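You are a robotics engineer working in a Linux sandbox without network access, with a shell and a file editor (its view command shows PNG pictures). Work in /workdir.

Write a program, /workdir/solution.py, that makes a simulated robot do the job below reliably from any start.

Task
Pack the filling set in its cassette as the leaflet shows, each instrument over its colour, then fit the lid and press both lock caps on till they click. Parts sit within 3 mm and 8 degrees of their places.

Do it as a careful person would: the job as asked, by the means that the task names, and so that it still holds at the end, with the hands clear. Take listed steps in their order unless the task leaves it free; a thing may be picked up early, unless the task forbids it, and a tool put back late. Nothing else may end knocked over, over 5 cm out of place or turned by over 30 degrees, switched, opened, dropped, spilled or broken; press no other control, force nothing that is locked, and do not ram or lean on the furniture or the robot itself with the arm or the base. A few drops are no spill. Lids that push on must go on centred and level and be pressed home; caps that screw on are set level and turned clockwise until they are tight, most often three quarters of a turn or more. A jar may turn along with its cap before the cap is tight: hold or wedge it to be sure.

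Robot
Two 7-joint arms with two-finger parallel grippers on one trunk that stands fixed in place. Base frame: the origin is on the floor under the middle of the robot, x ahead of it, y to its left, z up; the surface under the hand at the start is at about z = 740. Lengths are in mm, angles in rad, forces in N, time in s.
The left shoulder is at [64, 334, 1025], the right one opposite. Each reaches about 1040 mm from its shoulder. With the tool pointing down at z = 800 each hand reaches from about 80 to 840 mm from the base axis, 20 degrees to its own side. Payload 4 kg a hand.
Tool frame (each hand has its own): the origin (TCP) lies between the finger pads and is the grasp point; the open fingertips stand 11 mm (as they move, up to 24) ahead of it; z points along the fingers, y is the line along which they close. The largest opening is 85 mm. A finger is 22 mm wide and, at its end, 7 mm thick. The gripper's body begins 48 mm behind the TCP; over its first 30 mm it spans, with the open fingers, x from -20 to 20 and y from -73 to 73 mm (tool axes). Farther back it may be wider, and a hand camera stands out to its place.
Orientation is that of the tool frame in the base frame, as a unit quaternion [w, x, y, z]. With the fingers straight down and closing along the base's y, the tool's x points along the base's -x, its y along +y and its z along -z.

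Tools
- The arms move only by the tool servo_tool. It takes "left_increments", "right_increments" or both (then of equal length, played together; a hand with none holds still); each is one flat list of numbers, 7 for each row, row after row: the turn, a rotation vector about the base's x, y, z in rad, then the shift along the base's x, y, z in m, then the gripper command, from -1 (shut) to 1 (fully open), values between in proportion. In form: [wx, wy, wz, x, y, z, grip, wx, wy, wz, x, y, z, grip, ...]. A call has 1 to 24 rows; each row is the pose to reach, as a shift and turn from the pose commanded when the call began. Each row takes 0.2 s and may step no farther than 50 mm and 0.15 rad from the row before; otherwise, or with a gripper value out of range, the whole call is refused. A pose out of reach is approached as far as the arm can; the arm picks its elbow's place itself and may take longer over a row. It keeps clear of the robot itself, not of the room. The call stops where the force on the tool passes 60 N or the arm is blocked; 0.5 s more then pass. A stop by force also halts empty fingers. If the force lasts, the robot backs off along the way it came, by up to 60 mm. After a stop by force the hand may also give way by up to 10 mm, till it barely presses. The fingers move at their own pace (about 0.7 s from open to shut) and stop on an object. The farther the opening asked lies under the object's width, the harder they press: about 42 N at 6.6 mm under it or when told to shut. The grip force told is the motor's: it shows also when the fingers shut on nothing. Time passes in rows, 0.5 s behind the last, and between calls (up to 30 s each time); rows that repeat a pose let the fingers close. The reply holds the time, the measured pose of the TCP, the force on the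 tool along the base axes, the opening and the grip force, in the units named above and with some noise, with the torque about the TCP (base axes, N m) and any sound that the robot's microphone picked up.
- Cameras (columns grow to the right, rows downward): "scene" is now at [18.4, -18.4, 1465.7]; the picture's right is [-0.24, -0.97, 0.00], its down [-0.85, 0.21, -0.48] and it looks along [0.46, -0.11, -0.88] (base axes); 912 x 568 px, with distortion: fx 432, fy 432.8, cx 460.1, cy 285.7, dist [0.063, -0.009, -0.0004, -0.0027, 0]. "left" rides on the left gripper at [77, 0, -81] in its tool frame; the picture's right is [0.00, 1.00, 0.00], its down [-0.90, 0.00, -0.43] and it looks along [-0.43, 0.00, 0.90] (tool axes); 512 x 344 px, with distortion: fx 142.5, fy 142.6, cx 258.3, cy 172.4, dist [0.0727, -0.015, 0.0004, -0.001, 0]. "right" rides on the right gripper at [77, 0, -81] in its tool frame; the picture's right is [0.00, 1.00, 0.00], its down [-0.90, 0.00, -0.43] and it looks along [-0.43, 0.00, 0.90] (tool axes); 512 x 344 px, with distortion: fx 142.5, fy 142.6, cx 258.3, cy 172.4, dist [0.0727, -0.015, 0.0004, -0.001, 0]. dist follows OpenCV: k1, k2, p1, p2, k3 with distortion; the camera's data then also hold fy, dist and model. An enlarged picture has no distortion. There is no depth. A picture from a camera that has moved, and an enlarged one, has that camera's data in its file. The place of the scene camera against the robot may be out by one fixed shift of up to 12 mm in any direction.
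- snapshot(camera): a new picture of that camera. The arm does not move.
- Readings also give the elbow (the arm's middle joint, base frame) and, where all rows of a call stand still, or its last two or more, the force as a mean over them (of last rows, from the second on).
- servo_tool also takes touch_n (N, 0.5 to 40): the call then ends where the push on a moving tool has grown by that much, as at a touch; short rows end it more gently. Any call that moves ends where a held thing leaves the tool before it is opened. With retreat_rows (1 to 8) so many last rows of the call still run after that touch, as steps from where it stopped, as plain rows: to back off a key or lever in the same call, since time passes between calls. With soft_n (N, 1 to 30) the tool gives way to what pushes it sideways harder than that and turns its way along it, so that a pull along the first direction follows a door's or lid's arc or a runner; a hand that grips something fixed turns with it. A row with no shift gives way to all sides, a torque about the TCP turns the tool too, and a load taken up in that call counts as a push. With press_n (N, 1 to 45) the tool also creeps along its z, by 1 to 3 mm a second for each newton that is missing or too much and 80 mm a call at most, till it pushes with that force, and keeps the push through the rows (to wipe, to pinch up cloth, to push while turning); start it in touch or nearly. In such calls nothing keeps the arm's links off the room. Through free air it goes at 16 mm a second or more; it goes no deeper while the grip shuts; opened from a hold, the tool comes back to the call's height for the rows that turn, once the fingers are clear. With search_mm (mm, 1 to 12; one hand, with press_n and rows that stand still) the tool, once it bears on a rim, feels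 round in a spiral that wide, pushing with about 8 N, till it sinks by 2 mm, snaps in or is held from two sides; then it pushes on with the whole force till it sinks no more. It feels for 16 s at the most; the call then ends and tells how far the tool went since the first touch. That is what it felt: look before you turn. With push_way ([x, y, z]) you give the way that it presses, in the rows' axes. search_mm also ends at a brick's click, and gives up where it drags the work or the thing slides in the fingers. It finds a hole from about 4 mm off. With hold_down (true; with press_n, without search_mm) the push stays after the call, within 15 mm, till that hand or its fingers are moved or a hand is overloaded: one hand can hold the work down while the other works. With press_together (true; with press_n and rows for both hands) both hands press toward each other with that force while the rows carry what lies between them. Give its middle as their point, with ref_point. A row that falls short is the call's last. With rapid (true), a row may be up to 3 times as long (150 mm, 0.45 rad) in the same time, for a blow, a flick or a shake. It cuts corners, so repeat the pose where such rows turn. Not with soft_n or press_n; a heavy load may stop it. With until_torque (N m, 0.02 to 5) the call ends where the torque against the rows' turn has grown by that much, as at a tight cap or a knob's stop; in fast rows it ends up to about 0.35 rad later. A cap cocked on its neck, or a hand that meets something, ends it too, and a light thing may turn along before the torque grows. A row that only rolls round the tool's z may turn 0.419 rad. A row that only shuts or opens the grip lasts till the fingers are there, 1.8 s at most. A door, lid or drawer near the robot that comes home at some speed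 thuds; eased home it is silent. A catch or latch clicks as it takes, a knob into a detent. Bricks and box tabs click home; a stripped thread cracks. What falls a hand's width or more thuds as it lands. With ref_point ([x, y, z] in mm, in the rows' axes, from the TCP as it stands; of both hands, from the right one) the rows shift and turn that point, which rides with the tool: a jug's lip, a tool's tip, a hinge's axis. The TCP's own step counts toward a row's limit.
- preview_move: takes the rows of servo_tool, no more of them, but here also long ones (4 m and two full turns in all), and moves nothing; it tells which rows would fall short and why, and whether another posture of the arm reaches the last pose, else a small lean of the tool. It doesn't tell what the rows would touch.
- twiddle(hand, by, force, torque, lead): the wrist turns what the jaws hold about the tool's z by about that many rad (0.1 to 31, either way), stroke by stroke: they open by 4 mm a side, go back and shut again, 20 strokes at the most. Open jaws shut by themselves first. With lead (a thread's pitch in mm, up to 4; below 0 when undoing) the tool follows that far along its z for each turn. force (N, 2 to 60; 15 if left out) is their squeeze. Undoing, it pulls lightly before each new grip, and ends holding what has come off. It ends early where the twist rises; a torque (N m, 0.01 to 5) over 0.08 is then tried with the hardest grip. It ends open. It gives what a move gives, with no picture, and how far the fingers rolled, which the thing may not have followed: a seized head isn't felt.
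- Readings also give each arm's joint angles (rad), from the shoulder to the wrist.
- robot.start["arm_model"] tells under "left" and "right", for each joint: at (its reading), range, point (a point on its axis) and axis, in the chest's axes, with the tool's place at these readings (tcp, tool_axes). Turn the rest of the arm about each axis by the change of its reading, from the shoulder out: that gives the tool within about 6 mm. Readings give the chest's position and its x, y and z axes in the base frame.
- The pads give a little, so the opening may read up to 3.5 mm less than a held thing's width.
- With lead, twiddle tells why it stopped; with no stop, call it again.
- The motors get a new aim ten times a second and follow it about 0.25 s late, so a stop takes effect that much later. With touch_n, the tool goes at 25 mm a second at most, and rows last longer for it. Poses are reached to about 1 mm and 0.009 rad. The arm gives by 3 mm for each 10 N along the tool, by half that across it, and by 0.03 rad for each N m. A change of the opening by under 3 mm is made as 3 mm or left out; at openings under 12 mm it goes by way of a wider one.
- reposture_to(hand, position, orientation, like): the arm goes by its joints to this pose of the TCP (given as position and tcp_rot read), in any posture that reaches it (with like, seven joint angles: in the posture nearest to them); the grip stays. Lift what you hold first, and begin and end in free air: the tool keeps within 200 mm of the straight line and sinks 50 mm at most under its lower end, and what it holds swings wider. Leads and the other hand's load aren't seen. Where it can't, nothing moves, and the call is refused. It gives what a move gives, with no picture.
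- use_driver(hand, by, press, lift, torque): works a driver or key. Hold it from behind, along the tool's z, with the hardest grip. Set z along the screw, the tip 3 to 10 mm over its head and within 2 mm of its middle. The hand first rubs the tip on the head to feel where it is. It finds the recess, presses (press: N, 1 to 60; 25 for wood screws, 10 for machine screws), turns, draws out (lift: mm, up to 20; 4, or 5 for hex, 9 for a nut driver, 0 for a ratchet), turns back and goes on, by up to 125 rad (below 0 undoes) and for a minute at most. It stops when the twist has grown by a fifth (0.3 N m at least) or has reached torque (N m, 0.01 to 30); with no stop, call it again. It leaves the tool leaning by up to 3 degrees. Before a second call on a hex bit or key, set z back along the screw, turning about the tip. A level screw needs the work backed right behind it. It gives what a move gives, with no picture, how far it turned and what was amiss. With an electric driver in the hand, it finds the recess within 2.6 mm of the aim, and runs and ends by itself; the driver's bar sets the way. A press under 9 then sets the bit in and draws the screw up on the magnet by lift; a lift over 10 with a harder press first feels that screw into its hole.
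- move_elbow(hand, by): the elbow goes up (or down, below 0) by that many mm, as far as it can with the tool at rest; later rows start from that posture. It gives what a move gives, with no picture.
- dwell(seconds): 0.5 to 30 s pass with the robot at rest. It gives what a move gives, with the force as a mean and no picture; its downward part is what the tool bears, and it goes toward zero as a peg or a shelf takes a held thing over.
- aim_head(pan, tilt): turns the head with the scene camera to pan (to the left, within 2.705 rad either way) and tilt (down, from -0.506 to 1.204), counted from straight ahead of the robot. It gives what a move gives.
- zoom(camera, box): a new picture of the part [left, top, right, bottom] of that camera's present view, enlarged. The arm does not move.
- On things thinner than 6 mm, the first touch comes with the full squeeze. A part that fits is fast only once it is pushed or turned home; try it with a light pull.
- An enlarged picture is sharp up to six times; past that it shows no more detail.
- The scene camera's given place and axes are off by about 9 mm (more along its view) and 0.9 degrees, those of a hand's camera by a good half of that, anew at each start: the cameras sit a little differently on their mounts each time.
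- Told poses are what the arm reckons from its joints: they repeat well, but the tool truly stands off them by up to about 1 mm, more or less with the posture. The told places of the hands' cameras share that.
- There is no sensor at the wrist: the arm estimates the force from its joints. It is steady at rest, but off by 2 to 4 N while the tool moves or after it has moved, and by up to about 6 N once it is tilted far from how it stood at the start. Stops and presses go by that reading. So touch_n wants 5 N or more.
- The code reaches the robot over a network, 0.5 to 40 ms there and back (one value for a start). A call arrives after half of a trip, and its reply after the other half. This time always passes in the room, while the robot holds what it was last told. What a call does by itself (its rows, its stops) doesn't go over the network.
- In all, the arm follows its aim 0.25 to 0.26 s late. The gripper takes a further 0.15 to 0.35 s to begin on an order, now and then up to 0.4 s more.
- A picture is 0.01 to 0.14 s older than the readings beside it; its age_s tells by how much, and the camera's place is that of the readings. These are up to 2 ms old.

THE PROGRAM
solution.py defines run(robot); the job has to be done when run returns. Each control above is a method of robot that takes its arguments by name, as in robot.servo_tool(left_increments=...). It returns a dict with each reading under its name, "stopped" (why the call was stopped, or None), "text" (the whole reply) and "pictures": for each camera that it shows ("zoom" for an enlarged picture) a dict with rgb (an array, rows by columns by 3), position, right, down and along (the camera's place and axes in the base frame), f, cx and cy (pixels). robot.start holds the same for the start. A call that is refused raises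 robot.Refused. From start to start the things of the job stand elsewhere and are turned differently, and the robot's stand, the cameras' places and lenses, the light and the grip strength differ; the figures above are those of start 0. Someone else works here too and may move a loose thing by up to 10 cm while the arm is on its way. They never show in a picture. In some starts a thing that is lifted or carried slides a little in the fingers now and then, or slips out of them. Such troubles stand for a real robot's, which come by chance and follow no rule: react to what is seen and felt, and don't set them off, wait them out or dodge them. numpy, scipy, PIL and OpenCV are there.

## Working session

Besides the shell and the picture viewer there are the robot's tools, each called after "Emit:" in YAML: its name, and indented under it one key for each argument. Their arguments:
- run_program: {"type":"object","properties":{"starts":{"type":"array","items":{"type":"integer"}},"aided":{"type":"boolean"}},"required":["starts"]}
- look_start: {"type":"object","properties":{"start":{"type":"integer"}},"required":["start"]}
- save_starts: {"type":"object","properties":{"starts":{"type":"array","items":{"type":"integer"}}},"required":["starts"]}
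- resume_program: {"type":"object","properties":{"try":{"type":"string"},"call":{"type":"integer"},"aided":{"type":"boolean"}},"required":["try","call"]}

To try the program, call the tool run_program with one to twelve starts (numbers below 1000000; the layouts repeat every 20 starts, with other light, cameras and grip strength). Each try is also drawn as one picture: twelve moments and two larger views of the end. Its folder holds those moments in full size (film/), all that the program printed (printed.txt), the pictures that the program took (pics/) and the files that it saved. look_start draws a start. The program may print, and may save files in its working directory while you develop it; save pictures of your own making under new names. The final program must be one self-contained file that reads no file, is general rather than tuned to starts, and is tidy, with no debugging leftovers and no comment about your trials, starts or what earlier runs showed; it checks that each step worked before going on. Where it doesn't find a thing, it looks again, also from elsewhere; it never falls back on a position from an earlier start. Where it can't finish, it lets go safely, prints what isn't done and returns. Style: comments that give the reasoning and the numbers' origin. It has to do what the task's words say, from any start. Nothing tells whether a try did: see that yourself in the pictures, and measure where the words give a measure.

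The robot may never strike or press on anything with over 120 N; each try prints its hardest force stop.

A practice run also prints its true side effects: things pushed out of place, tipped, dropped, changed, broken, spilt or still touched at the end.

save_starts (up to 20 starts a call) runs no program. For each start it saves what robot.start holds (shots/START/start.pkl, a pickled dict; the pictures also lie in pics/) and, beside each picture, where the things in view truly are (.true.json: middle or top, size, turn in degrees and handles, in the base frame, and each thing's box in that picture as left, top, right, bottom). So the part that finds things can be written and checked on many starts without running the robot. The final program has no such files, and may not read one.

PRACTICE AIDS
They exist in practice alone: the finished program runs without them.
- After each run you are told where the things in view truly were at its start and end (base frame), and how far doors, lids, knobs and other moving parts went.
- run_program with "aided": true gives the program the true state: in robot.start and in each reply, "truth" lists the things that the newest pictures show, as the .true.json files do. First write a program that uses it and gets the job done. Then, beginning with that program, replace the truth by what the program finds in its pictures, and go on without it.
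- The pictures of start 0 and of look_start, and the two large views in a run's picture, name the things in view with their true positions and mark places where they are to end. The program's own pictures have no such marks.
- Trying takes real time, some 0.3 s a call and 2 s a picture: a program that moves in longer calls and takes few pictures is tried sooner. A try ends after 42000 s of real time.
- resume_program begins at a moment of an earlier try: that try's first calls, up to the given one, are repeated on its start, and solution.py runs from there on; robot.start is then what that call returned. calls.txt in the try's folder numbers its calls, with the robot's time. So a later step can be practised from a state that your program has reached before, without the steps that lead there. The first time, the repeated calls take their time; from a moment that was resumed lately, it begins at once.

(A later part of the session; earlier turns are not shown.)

Emit:
run_program:
  starts: [267,268,269,270,271,272,273,274,275,276]

```text
start 267: the program ran to its end; ended at 678 s after 580 calls; force stops 0; side effects: none; picture: runs/054_start267/film.png
truly, at the start (base frame, mm): small bur holder middle [391.0, -150.0, 762.0], turned -90.0 degrees; small steel pot middle [320.0, -203.0, 762.0], turned -23.0 degrees; indicator card middle [341.0, -150.0, 762.0], turned -90.0 degrees; notched rack middle [388.0, -30.0, 759.0], turned 0.0 degrees; notched rack middle [338.0, -30.0, 759.0], turned 0.0 degrees; red handled mirror middle [411.0, -341.0, 763.0], turned -90.0 degrees; orange handled probe middle [501.0, -340.0, 763.0], turned -90.0 degrees; yellow handled probe middle [590.0, -339.0, 763.0], turned -90.0 degrees; green handled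 excavator middle [366.0, -327.0, 763.0], turned -90.0 degrees; blue handled plugger middle [546.0, -327.0, 763.0], turned -90.0 degrees; purple handled burnisher middle [456.0, -327.0, 763.0], turned -90.0 degrees; slotted steel lid middle [499.0, 153.0, 760.0], turned 0.0 degrees; lock cap middle [338.0, 185.0, 757.0], turned -90.0 degrees; lock cap middle [331.0, 143.0, 757.0], turned 14.0 degrees; work board middle [466.0, -85.0, 751.0], turned -90.0 degrees; filling set cassette middle [524.0, -85.0, 771.0], turned -90.0 degrees
truly, at the end (base frame, mm): small bur holder middle [601.0, -29.0, 765.0], turned -90.0 degrees; small steel pot middle [600.0, -148.0, 765.0], turned 98.0 degrees; indicator card middle [601.0, -90.0, 765.0], turned -90.0 degrees; notched rack middle [509.0, -126.0, 762.0], turned -90.0 degrees; notched rack middle [509.0, -42.0, 762.0], turned -90.0 degrees; red handled mirror middle [449.0, -98.0, 766.0], turned -90.0 degrees; orange handled probe middle [473.0, -97.0, 766.0], turned -90.0 degrees; yellow handled probe middle [496.0, -97.0, 766.0], turned -90.0 degrees; green handled excavator middle [521.0, -84.0, 766.0], turned -90.0 degrees; blue handled plugger middle [545.0, -84.0, 766.0], turned -90.0 degrees; purple handled burnisher middle [569.0, -84.0, 766.0], turned -90.0 degrees; slotted steel lid middle [524.0, -84.0, 790.0], turned -90.0 degrees; lock cap middle [524.0, 27.0, 791.0], turned -88.0 degrees; lock cap middle [524.0, -195.0, 791.0], turned -17.0 degrees; orange t-shirt middle [775.0, 320.0, 779.0], its own corners (two of the hem, then the upper outer ends) [[694.0, 325.0, 746.0], [770.0, 343.0, 745.0], [791.0, 222.0, 745.0], [714.0, 393.0, 747.0]], the middle of its top edge [867.0, 268.0, 746.0], 17% lying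 open; linen tub middle [766.0, 310.0, 782.0], turned -90.0 degrees
The set is packed and locked.

start 268: the program ran to its end; ended at 738 s after 601 calls; force stops 0; side effects: none; picture: runs/054_start268/film.png
truly, at the start (base frame, mm): small bur holder middle [375.0, -157.0, 762.0], turned -135.0 degrees; small steel pot middle [293.0, -153.0, 756.0], turned -33.0 degrees; indicator card middle [341.0, -150.0, 762.0], turned -90.0 degrees; notched rack middle [388.0, -30.0, 759.0], turned 0.0 degrees; notched rack middle [338.0, -30.0, 759.0], turned 0.0 degrees; red handled mirror middle [411.0, -341.0, 763.0], turned -90.0 degrees; orange handled probe middle [501.0, -340.0, 763.0], turned -90.0 degrees; yellow handled probe middle [590.0, -339.0, 763.0], turned -90.0 degrees; green handled excavator middle [366.0, -327.0, 763.0], turned -90.0 degrees; blue handled plugger middle [546.0, -327.0, 763.0], turned -90.0 degrees; purple handled burnisher middle [456.0, -327.0, 763.0], turned -90.0 degrees; slotted steel lid middle [499.0, 153.0, 760.0], turned 0.0 degrees; lock cap middle [341.0, 171.0, 757.0], turned 101.0 degrees; lock cap middle [351.0, 122.0, 757.0], turned -63.0 degrees; filling set cassette middle [524.0, -85.0, 771.0], turned -90.0 degrees; work board middle [466.0, -85.0, 751.0], turned -90.0 degrees
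truly, at the end (base frame, mm): small bur holder middle [601.0, -28.0, 765.0], turned -90.0 degrees; indicator card middle [601.0, -91.0, 765.0], turned -90.0 degrees; notched rack middle [509.0, -42.0, 762.0], turned -90.0 degrees; notched rack middle [509.0, -126.0, 762.0], turned -90.0 degrees; red handled mirror middle [450.0, -99.0, 766.0], turned -90.0 degrees; orange handled probe middle [473.0, -98.0, 766.0], turned -90.0 degrees; yellow handled probe middle [496.0, -97.0, 766.0], turned -90.0 degrees; green handled excavator middle [521.0, -85.0, 766.0], turned -90.0 degrees; blue handled plugger middle [546.0, -85.0, 766.0], turned -90.0 degrees; purple handled burnisher middle [569.0, -84.0, 766.0], turned -90.0 degrees; slotted steel lid middle [524.0, -85.0, 790.0], turned -90.0 degrees; lock cap middle [524.0, 27.0, 791.0], turned 102.0 degrees; lock cap middle [524.0, -195.0, 791.0], turned -93.0 degrees; orange t-shirt middle [775.0, 320.0, 779.0], its own corners (two of the hem, then the upper outer ends) [[694.0, 325.0, 746.0], [770.0, 343.0, 745.0], [791.0, 222.0, 745.0], [714.0, 393.0, 747.0]], the middle of its top edge [867.0, 268.0, 746.0], 17% lying open; linen tub middle [766.0, 310.0, 782.0], turned -90.0 degrees; work board middle [466.0, -85.0, 751.0], turned -90.0 degrees
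The set is packed and locked.

start 269: the program ran to its end; ended at 914 s after 773 calls; force stops 0; side effects: none; picture: runs/054_start269/film.png
truly, at the start (base frame, mm): small bur holder middle [333.0, -137.0, 762.0], turned -75.0 degrees; small steel pot middle [260.0, -135.0, 762.0], turned 161.0 degrees; indicator card middle [291.0, -100.0, 762.0], turned -90.0 degrees; notched rack middle [338.0, 20.0, 759.0], turned 0.0 degrees; notched rack middle [288.0, 20.0, 759.0], turned 0.0 degrees; red handled mirror middle [361.0, -291.0, 763.0], turned -90.0 degrees; orange handled probe middle [451.0, -290.0, 763.0], turned -90.0 degrees; yellow handled probe middle [540.0, -289.0, 763.0], turned -90.0 degrees; green handled excavator middle [316.0, -277.0, 763.0], turned -90.0 degrees; blue handled plugger middle [496.0, -277.0, 763.0], turned -90.0 degrees; purple handled burnisher middle [406.0, -277.0, 763.0], turned -90.0 degrees; slotted steel lid middle [449.0, 203.0, 760.0], turned 0.0 degrees; lock cap middle [304.0, 232.0, 757.0], turned 13.0 degrees; lock cap middle [288.0, 165.0, 757.0], turned -90.0 degrees; filling set cassette middle [474.0, -35.0, 771.0], turned -90.0 degrees; leaflet middle [703.0, -81.0, 873.0], turned -90.0 degrees
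truly, at the end (base frame, mm): small bur holder middle [552.0, 22.0, 765.0], turned -90.0 degrees; indicator card middle [552.0, -40.0, 765.0], turned -90.0 degrees; notched rack middle [460.0, 8.0, 762.0], turned -90.0 degrees; notched rack middle [460.0, -76.0, 762.0], turned 90.0 degrees; red handled mirror middle [401.0, -49.0, 766.0], turned -90.0 degrees; orange handled probe middle [424.0, -47.0, 766.0], turned -90.0 degrees; yellow handled probe middle [447.0, -47.0, 766.0], turned -90.0 degrees; green handled excavator middle [472.0, -35.0, 766.0], turned -90.0 degrees; blue handled plugger middle [496.0, -34.0, 766.0], turned -90.0 degrees; purple handled burnisher middle [520.0, -34.0, 766.0], turned -90.0 degrees; slotted steel lid middle [475.0, -34.0, 790.0], turned -90.0 degrees; lock cap middle [475.0, 77.0, 791.0], turned 72.0 degrees; lock cap middle [475.0, -145.0, 791.0], turned -60.0 degrees; orange t-shirt middle [725.0, 370.0, 779.0], its own corners (two of the hem, then the upper outer ends) [[644.0, 375.0, 746.0], [720.0, 393.0, 745.0], [741.0, 272.0, 745.0], [664.0, 443.0, 747.0]], the middle of its top edge [817.0, 318.0, 746.0], 17% lying open; linen tub middle [716.0, 360.0, 782.0], turned -90.0 degrees; leaflet middle [703.0, -81.0, 873.0], turned -90.0 degrees
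The set is packed and locked.

start 270: the program ran to its end; ended at 782 s after 622 calls; force stops 0; side effects: none; picture: runs/054_start270/film.png
truly, at the start (base frame, mm): small bur holder middle [341.0, -100.0, 762.0], turned -90.0 degrees; small steel pot middle [226.0, -160.0, 751.0], turned -91.0 degrees; indicator card middle [291.0, -100.0, 762.0], turned -90.0 degrees; notched rack middle [338.0, 20.0, 759.0], turned 0.0 degrees; notched rack middle [288.0, 20.0, 759.0], turned 0.0 degrees; red handled mirror middle [361.0, -291.0, 763.0], turned -90.0 degrees; orange handled probe middle [451.0, -290.0, 763.0], turned -90.0 degrees; yellow handled probe middle [540.0, -289.0, 763.0], turned -90.0 degrees; green handled excavator middle [316.0, -277.0, 763.0], turned -90.0 degrees; blue handled plugger middle [496.0, -277.0, 763.0], turned -90.0 degrees; purple handled burnisher middle [406.0, -277.0, 763.0], turned -90.0 degrees; slotted steel lid middle [449.0, 203.0, 760.0], turned 0.0 degrees; lock cap middle [288.0, 235.0, 757.0], turned -90.0 degrees; lock cap middle [288.0, 165.0, 757.0], turned -90.0 degrees; filling set cassette middle [474.0, -35.0, 771.0], turned -90.0 degrees; work board middle [416.0, -35.0, 751.0], turned -90.0 degrees
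truly, at the end (base frame, mm): small bur holder middle [552.0, 22.0, 765.0], turned -90.0 degrees; small steel pot middle [551.0, -98.0, 765.0], turned 39.0 degrees; indicator card middle [551.0, -41.0, 765.0], turned -90.0 degrees; notched rack middle [460.0, -76.0, 762.0], turned -90.0 degrees; notched rack middle [459.0, 7.0, 762.0], turned -90.0 degrees; red handled mirror middle [399.0, -48.0, 766.0], turned -90.0 degrees; orange handled probe middle [423.0, -49.0, 766.0], turned -90.0 degrees; yellow handled probe middle [446.0, -47.0, 766.0], turned -90.0 degrees; green handled excavator middle [472.0, -35.0, 766.0], turned -90.0 degrees; blue handled plugger middle [495.0, -35.0, 766.0], turned -90.0 degrees; purple handled burnisher middle [519.0, -35.0, 766.0], turned -90.0 degrees; slotted steel lid middle [474.0, -34.0, 790.0], turned -90.0 degrees; lock cap middle [474.0, 76.0, 791.0], turned -26.0 degrees; lock cap middle [474.0, -146.0, 791.0], turned -60.0 degrees; orange t-shirt middle [725.0, 370.0, 779.0], its own corners (two of the hem, then the upper outer ends) [[644.0, 375.0, 746.0], [720.0, 393.0, 745.0], [741.0, 272.0, 745.0], [664.0, 443.0, 747.0]], the middle of its top edge [817.0, 318.0, 746.0], 17% lying open; linen tub middle [716.0, 360.0, 782.0], turned -90.0 degrees
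The set is packed and locked.

start 271: the program ran to its end; ended at 668 s after 588 calls; force stops 0; side effects: none; picture: runs/054_start271/film.png
truly, at the start (base frame, mm): small bur holder middle [341.0, -100.0, 762.0], turned -90.0 degrees; small steel pot middle [370.0, -198.0, 762.0], turned 0.0 degrees; indicator card middle [291.0, -100.0, 762.0], turned -90.0 degrees; notched rack middle [338.0, 20.0, 759.0], turned 0.0 degrees; notched rack middle [288.0, 20.0, 759.0], turned 0.0 degrees; red handled mirror middle [361.0, -291.0, 763.0], turned -90.0 degrees; orange handled probe middle [451.0, -290.0, 763.0], turned -90.0 degrees; yellow handled probe middle [540.0, -289.0, 763.0], turned -90.0 degrees; green handled excavator middle [316.0, -277.0, 763.0], turned -90.0 degrees; blue handled plugger middle [496.0, -277.0, 763.0], turned -90.0 degrees; purple handled burnisher middle [406.0, -277.0, 763.0], turned -90.0 degrees; slotted steel lid middle [449.0, 203.0, 760.0], turned 0.0 degrees; lock cap middle [288.0, 235.0, 757.0], turned -90.0 degrees; lock cap middle [288.0, 165.0, 757.0], turned -90.0 degrees; filling set cassette middle [474.0, -35.0, 771.0], turned -90.0 degrees; work board middle [416.0, -35.0, 751.0], turned -90.0 degrees
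truly, at the end (base frame, mm): small bur holder middle [551.0, 21.0, 765.0], turned -90.0 degrees; small steel pot middle [551.0, -98.0, 765.0], turned -31.0 degrees; indicator card middle [551.0, -41.0, 765.0], turned -90.0 degrees; notched rack middle [459.0, 8.0, 762.0], turned -90.0 degrees; notched rack middle [460.0, -76.0, 762.0], turned -90.0 degrees; red handled mirror middle [400.0, -48.0, 766.0], turned -90.0 degrees; orange handled probe middle [423.0, -48.0, 766.0], turned -90.0 degrees; yellow handled probe middle [446.0, -46.0, 766.0], turned -90.0 degrees; green handled excavator middle [471.0, -34.0, 766.0], turned -90.0 degrees; blue handled plugger middle [495.0, -35.0, 766.0], turned -90.0 degrees; purple handled burnisher middle [520.0, -34.0, 766.0], turned -90.0 degrees; slotted steel lid middle [474.0, -35.0, 790.0], turned -90.0 degrees; lock cap middle [474.0, 77.0, 791.0], turned -28.0 degrees; lock cap middle [474.0, -145.0, 791.0], turned -63.0 degrees; orange t-shirt middle [725.0, 370.0, 779.0], its own corners (two of the hem, then the upper outer ends) [[644.0, 375.0, 746.0], [720.0, 393.0, 745.0], [741.0, 272.0, 745.0], [664.0, 443.0, 747.0]], the middle of its top edge [817.0, 318.0, 746.0], 17% lying open; linen tub middle [716.0, 360.0, 782.0], turned -90.0 degrees
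The set is packed and locked.

start 272: the program ran to its end; ended at 613 s after 517 calls; force stops 0; side effects: none; picture: runs/054_start272/film.png
truly, at the start (base frame, mm): small bur holder middle [341.0, -100.0, 762.0], turned -90.0 degrees; small steel pot middle [265.0, -195.0, 762.0], turned 45.0 degrees; indicator card middle [291.0, -100.0, 762.0], turned -90.0 degrees; notched rack middle [338.0, 20.0, 759.0], turned 0.0 degrees; notched rack middle [288.0, 20.0, 759.0], turned 0.0 degrees; red handled mirror middle [361.0, -291.0, 763.0], turned -90.0 degrees; orange handled probe middle [451.0, -290.0, 763.0], turned -90.0 degrees; yellow handled probe middle [540.0, -289.0, 763.0], turned -90.0 degrees; green handled excavator middle [316.0, -277.0, 763.0], turned -90.0 degrees; blue handled plugger middle [496.0, -277.0, 763.0], turned -90.0 degrees; purple handled burnisher middle [406.0, -277.0, 763.0], turned -90.0 degrees; slotted steel lid middle [449.0, 203.0, 760.0], turned 0.0 degrees; lock cap middle [288.0, 235.0, 757.0], turned -90.0 degrees; lock cap middle [299.0, 144.0, 757.0], turned -95.0 degrees; filling set cassette middle [474.0, -35.0, 771.0], turned -90.0 degrees; work board middle [416.0, -35.0, 751.0], turned -90.0 degrees
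truly, at the end (base frame, mm): small bur holder middle [552.0, 21.0, 765.0], turned -90.0 degrees; small steel pot middle [551.0, -98.0, 765.0], turned 176.0 degrees; indicator card middle [551.0, -41.0, 765.0], turned -90.0 degrees; notched rack middle [460.0, -77.0, 762.0], turned -90.0 degrees; notched rack middle [460.0, 8.0, 762.0], turned -90.0 degrees; red handled mirror middle [400.0, -49.0, 766.0], turned -90.0 degrees; orange handled probe middle [424.0, -48.0, 766.0], turned -90.0 degrees; yellow handled probe middle [446.0, -46.0, 766.0], turned -90.0 degrees; green handled excavator middle [472.0, -35.0, 766.0], turned -90.0 degrees; blue handled plugger middle [496.0, -35.0, 766.0], turned -90.0 degrees; purple handled burnisher middle [520.0, -34.0, 766.0], turned -90.0 degrees; slotted steel lid middle [475.0, -34.0, 790.0], turned -90.0 degrees; lock cap middle [474.0, 77.0, 791.0], turned -27.0 degrees; lock cap middle [475.0, -145.0, 791.0], turned -126.0 degrees; orange t-shirt middle [725.0, 370.0, 779.0], its own corners (two of the hem, then the upper outer ends) [[644.0, 375.0, 746.0], [720.0, 393.0, 745.0], [741.0, 272.0, 745.0], [664.0, 443.0, 747.0]], the middle of its top edge [817.0, 318.0, 746.0], 17% lying open; linen tub middle [716.0, 360.0, 782.0], turned -90.0 degrees
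The set is packed and locked.

start 273: the program ran to its end; ended at 693 s after 595 calls; force stops 0; side effects: none; picture: runs/054_start273/film.png
truly, at the start (base frame, mm): small bur holder middle [341.0, -100.0, 762.0], turned -90.0 degrees; small steel pot middle [539.0, -194.0, 762.0], turned 156.0 degrees; indicator card middle [291.0, -100.0, 762.0], turned -90.0 degrees; notched rack middle [338.0, 20.0, 759.0], turned 0.0 degrees; notched rack middle [288.0, 20.0, 759.0], turned 0.0 degrees; red handled mirror middle [361.0, -291.0, 763.0], turned -90.0 degrees; orange handled probe middle [451.0, -290.0, 763.0], turned -90.0 degrees; yellow handled probe middle [540.0, -289.0, 763.0], turned -90.0 degrees; green handled excavator middle [316.0, -277.0, 763.0], turned -90.0 degrees; blue handled plugger middle [496.0, -277.0, 763.0], turned -90.0 degrees; purple handled burnisher middle [406.0, -277.0, 763.0], turned -90.0 degrees; slotted steel lid middle [449.0, 203.0, 760.0], turned 0.0 degrees; lock cap middle [284.0, 119.0, 757.0], turned 93.0 degrees; lock cap middle [297.0, 198.0, 757.0], turned -50.0 degrees; work board middle [416.0, -35.0, 751.0], turned -90.0 degrees; filling set cassette middle [474.0, -35.0, 771.0], turned -90.0 degrees
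truly, at the end (base frame, mm): small bur holder middle [552.0, 22.0, 765.0], turned -90.0 degrees; small steel pot middle [552.0, -98.0, 765.0], turned 127.0 degrees; indicator card middle [552.0, -40.0, 765.0], turned -90.0 degrees; notched rack middle [460.0, -76.0, 762.0], turned -90.0 degrees; notched rack middle [460.0, 8.0, 762.0], turned -90.0 degrees; red handled mirror middle [400.0, -48.0, 766.0], turned -90.0 degrees; orange handled probe middle [424.0, -48.0, 766.0], turned -90.0 degrees; yellow handled probe middle [446.0, -46.0, 766.0], turned -90.0 degrees; green handled excavator middle [472.0, -35.0, 766.0], turned -90.0 degrees; blue handled plugger middle [496.0, -34.0, 766.0], turned -90.0 degrees; purple handled burnisher middle [520.0, -34.0, 766.0], turned -90.0 degrees; slotted steel lid middle [474.0, -34.0, 790.0], turned -90.0 degrees; lock cap middle [475.0, -145.0, 791.0], turned 63.0 degrees; lock cap middle [475.0, 77.0, 791.0], turned 10.0 degrees; orange t-shirt middle [725.0, 370.0, 779.0], its own corners (two of the hem, then the upper outer ends) [[644.0, 375.0, 746.0], [720.0, 393.0, 745.0], [741.0, 272.0, 745.0], [664.0, 443.0, 747.0]], the middle of its top edge [817.0, 318.0, 746.0], 17% lying open; linen tub middle [716.0, 360.0, 782.0], turned -90.0 degrees
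The set is packed and locked.

start 274: the program ran to its end; ended at 841 s after 682 calls; force stops 0; side effects: none; picture: runs/054_start274/film.png
truly, at the start (base frame, mm): small bur holder middle [425.0, -53.0, 762.0], turned -5.0 degrees; small steel pot middle [317.0, -135.0, 751.0], turned 82.0 degrees; indicator card middle [391.0, -50.0, 762.0], turned -90.0 degrees; notched rack middle [438.0, 70.0, 759.0], turned 0.0 degrees; notched rack middle [388.0, 70.0, 759.0], turned 0.0 degrees; red handled mirror middle [461.0, -241.0, 763.0], turned -90.0 degrees; orange handled probe middle [551.0, -240.0, 763.0], turned -90.0 degrees; yellow handled probe middle [640.0, -240.0, 763.0], turned -90.0 degrees; green handled excavator middle [416.0, -227.0, 763.0], turned -90.0 degrees; blue handled plugger middle [596.0, -227.0, 763.0], turned -90.0 degrees; purple handled burnisher middle [506.0, -227.0, 763.0], turned -90.0 degrees; slotted steel lid middle [549.0, 253.0, 760.0], turned 0.0 degrees; lock cap middle [405.0, 268.0, 757.0], turned 89.0 degrees; lock cap middle [392.0, 183.0, 757.0], turned 47.0 degrees; work board middle [516.0, 15.0, 751.0], turned -90.0 degrees; filling set cassette middle [574.0, 15.0, 771.0], turned -90.0 degrees
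truly, at the end (base frame, mm): small bur holder middle [652.0, 71.0, 765.0], turned 90.0 degrees; small steel pot middle [652.0, -48.0, 765.0], turned -138.0 degrees; indicator card middle [651.0, 9.0, 765.0], turned -90.0 degrees; notched rack middle [559.0, 58.0, 762.0], turned -90.0 degrees; notched rack middle [559.0, -26.0, 762.0], turned -90.0 degrees; red handled mirror middle [500.0, 1.0, 766.0], turned -90.0 degrees; orange handled probe middle [524.0, 3.0, 766.0], turned -90.0 degrees; yellow handled probe middle [546.0, 4.0, 766.0], turned -90.0 degrees; green handled excavator middle [571.0, 16.0, 766.0], turned -90.0 degrees; blue handled plugger middle [595.0, 15.0, 766.0], turned -90.0 degrees; purple handled burnisher middle [619.0, 15.0, 766.0], turned -90.0 degrees; slotted steel lid middle [575.0, 15.0, 790.0], turned -90.0 degrees; lock cap middle [575.0, 127.0, 791.0], turned 59.0 degrees; lock cap middle [575.0, -95.0, 791.0], turned 47.0 degrees; linen tub middle [816.0, 410.0, 782.0], turned -90.0 degrees; orange t-shirt middle [825.0, 420.0, 779.0], its own corners (two of the hem, then the upper outer ends) [[744.0, 425.0, 746.0], [820.0, 443.0, 745.0], [841.0, 322.0, 745.0], [764.0, 493.0, 747.0]], the middle of its top edge [917.0, 367.0, 746.0], 17% lying open
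The set is packed and locked.

start 275: the program ran to its end; ended at 701 s after 569 calls; force stops 0; side effects: none; picture: runs/054_start275/film.png
truly, at the start (base frame, mm): small bur holder middle [341.0, -150.0, 762.0], turned -90.0 degrees; small steel pot middle [243.0, -229.0, 756.0], turned 119.0 degrees; indicator card middle [291.0, -150.0, 762.0], turned -90.0 degrees; notched rack middle [338.0, -30.0, 759.0], turned 0.0 degrees; notched rack middle [292.0, -1.0, 759.0], turned 173.0 degrees; red handled mirror middle [361.0, -341.0, 763.0], turned -90.0 degrees; orange handled probe middle [451.0, -340.0, 763.0], turned -90.0 degrees; yellow handled probe middle [540.0, -339.0, 763.0], turned -90.0 degrees; green handled excavator middle [316.0, -327.0, 763.0], turned -90.0 degrees; blue handled plugger middle [496.0, -327.0, 763.0], turned -90.0 degrees; purple handled burnisher middle [406.0, -327.0, 763.0], turned -90.0 degrees; slotted steel lid middle [449.0, 153.0, 760.0], turned 0.0 degrees; lock cap middle [302.0, 215.0, 757.0], turned 93.0 degrees; lock cap middle [295.0, 138.0, 757.0], turned 23.0 degrees; filling set cassette middle [474.0, -85.0, 771.0], turned -90.0 degrees; work board middle [416.0, -85.0, 751.0], turned -90.0 degrees
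truly, at the end (base frame, mm): small bur holder middle [551.0, -28.0, 765.0], turned -90.0 degrees; small steel pot middle [551.0, -148.0, 765.0], turned -120.0 degrees; indicator card middle [551.0, -91.0, 765.0], turned -90.0 degrees; notched rack middle [459.0, -127.0, 762.0], turned -90.0 degrees; notched rack middle [459.0, -42.0, 762.0], turned 90.0 degrees; red handled mirror middle [399.0, -99.0, 766.0], turned -90.0 degrees; orange handled probe middle [423.0, -98.0, 766.0], turned -90.0 degrees; yellow handled probe middle [446.0, -97.0, 766.0], turned -90.0 degrees; green handled excavator middle [471.0, -84.0, 766.0], turned -90.0 degrees; blue handled plugger middle [495.0, -84.0, 766.0], turned -90.0 degrees; purple handled burnisher middle [519.0, -85.0, 766.0], turned -90.0 degrees; slotted steel lid middle [474.0, -85.0, 790.0], turned -90.0 degrees; lock cap middle [474.0, -196.0, 791.0], turned -178.0 degrees; lock cap middle [474.0, 26.0, 791.0], turned 51.0 degrees; orange t-shirt middle [725.0, 320.0, 779.0], its own corners (two of the hem, then the upper outer ends) [[644.0, 325.0, 746.0], [720.0, 343.0, 745.0], [741.0, 222.0, 745.0], [664.0, 393.0, 747.0]], the middle of its top edge [817.0, 268.0, 746.0], 17% lying open; linen tub middle [716.0, 310.0, 782.0], turned -90.0 degrees
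The set is packed and locked.

start 276: the program ran to its end; ended at 676 s after 567 calls; force stops 0; side effects: none; picture: runs/054_start276/film.png
truly, at the start (base frame, mm): small bur holder middle [341.0, -50.0, 762.0], turned -90.0 degrees; small steel pot middle [283.0, -158.0, 762.0], turned -76.0 degrees; indicator card middle [291.0, -50.0, 762.0], turned -90.0 degrees; notched rack middle [338.0, 70.0, 759.0], turned 0.0 degrees; notched rack middle [288.0, 70.0, 759.0], turned 0.0 degrees; red handled mirror middle [361.0, -241.0, 763.0], turned -90.0 degrees; orange handled probe middle [451.0, -240.0, 763.0], turned -90.0 degrees; yellow handled probe middle [540.0, -239.0, 763.0], turned -90.0 degrees; green handled excavator middle [316.0, -227.0, 763.0], turned -90.0 degrees; blue handled plugger middle [496.0, -227.0, 763.0], turned -90.0 degrees; purple handled burnisher middle [406.0, -227.0, 763.0], turned -90.0 degrees; slotted steel lid middle [449.0, 253.0, 760.0], turned 0.0 degrees; lock cap middle [279.0, 262.0, 757.0], turned 94.0 degrees; lock cap middle [288.0, 215.0, 757.0], turned -90.0 degrees; filling set cassette middle [474.0, 15.0, 771.0], turned -90.0 degrees; work board middle [416.0, 15.0, 751.0], turned -90.0 degrees
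truly, at the end (base frame, mm): small bur holder middle [551.0, 71.0, 765.0], turned -90.0 degrees; small steel pot middle [551.0, -49.0, 765.0], turned 42.0 degrees; indicator card middle [551.0, 9.0, 765.0], turned -90.0 degrees; notched rack middle [459.0, 58.0, 762.0], turned -90.0 degrees; notched rack middle [459.0, -26.0, 762.0], turned -90.0 degrees; red handled mirror middle [399.0, 2.0, 766.0], turned -90.0 degrees; orange handled probe middle [423.0, 3.0, 766.0], turned -90.0 degrees; yellow handled probe middle [446.0, 3.0, 766.0], turned -90.0 degrees; green handled excavator middle [471.0, 16.0, 766.0], turned -90.0 degrees; blue handled plugger middle [495.0, 15.0, 766.0], turned -90.0 degrees; purple handled burnisher middle [519.0, 15.0, 766.0], turned -90.0 degrees; slotted steel lid middle [474.0, 16.0, 790.0], turned -90.0 degrees; lock cap middle [474.0, -95.0, 791.0], turned 154.0 degrees; lock cap middle [474.0, 127.0, 791.0], turned -29.0 degrees; orange t-shirt middle [725.0, 420.0, 779.0], its own corners (two of the hem, then the upper outer ends) [[644.0, 425.0, 746.0], [720.0, 443.0, 745.0], [741.0, 322.0, 745.0], [664.0, 493.0, 747.0]], the middle of its top edge [817.0, 368.0, 746.0], 17% lying open; linen tub middle [716.0, 410.0, 782.0], turned -90.0 degrees
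The set is packed and locked.
```

```bash
cd /workdir && cmp solution.py /tmp/final_054.py && echo same; ls runs/054_start268 runs/054_start268/film; ls runs/054_start268/pics | wc -l; ls runs/054_start268/pics | tail -30; cat runs/054_start268/printed.txt; tail -5 runs/054_start268/calls.txt | cut -c1-250; cat dev/summary.sh
```

```text
same
runs/054_start268:
calls.txt
film
film.png
pics
printed.txt
solution.py

runs/054_start268/film:
00_0s.png
01_35s.png
02_65s.png
03_88s.png
04_111s.png
05_175s.png
06_239s.png
07_296s.png
08_365s.png
09_450s.png
10_606s.png
11_738s.png
182
517_zoom.json
517_zoom.png
520_zoom.json
520_zoom.png
522_zoom.json
522_zoom.png
530_zoom.json
530_zoom.png
532_zoom.json
532_zoom.png
539_zoom.json
539_zoom.png
554_zoom.json
554_zoom.png
558_zoom.json
558_zoom.png
560_zoom.json
560_zoom.png
567_zoom.json
567_zoom.png
582_zoom.json
582_zoom.png
609_zoom.json
609_zoom.png
611_zoom.json
611_zoom.png
618_zoom.json
618_zoom.png
631_zoom.json
631_zoom.png
The set is packed and locked.
597 731.8 s servo_tool
598 732.9 s servo_tool
599 734.0 s servo_tool
600 736.2 s servo_tool
601 737.7 s servo_tool
#!/bin/bash
# one line per notable event
for d in "$@"; do echo "== $d $(tail -1 $d/log.txt | cut -c1-40) feels: $(awk '/ plan /{if(n)printf "%s%d ",nm,n; nm=substr($0,index($0,"plan")+5,2); n=0} / feel /{if(nm!="")n++} END{printf "%s%d",nm,n}' $d/log.txt)"
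grep -E "FAIL|FIND|UNFIN|pressed False|   ! " $d/log.txt | grep -v "heard: snap" | cut -c1-${W:-150} | head -${N:-8}; done
```

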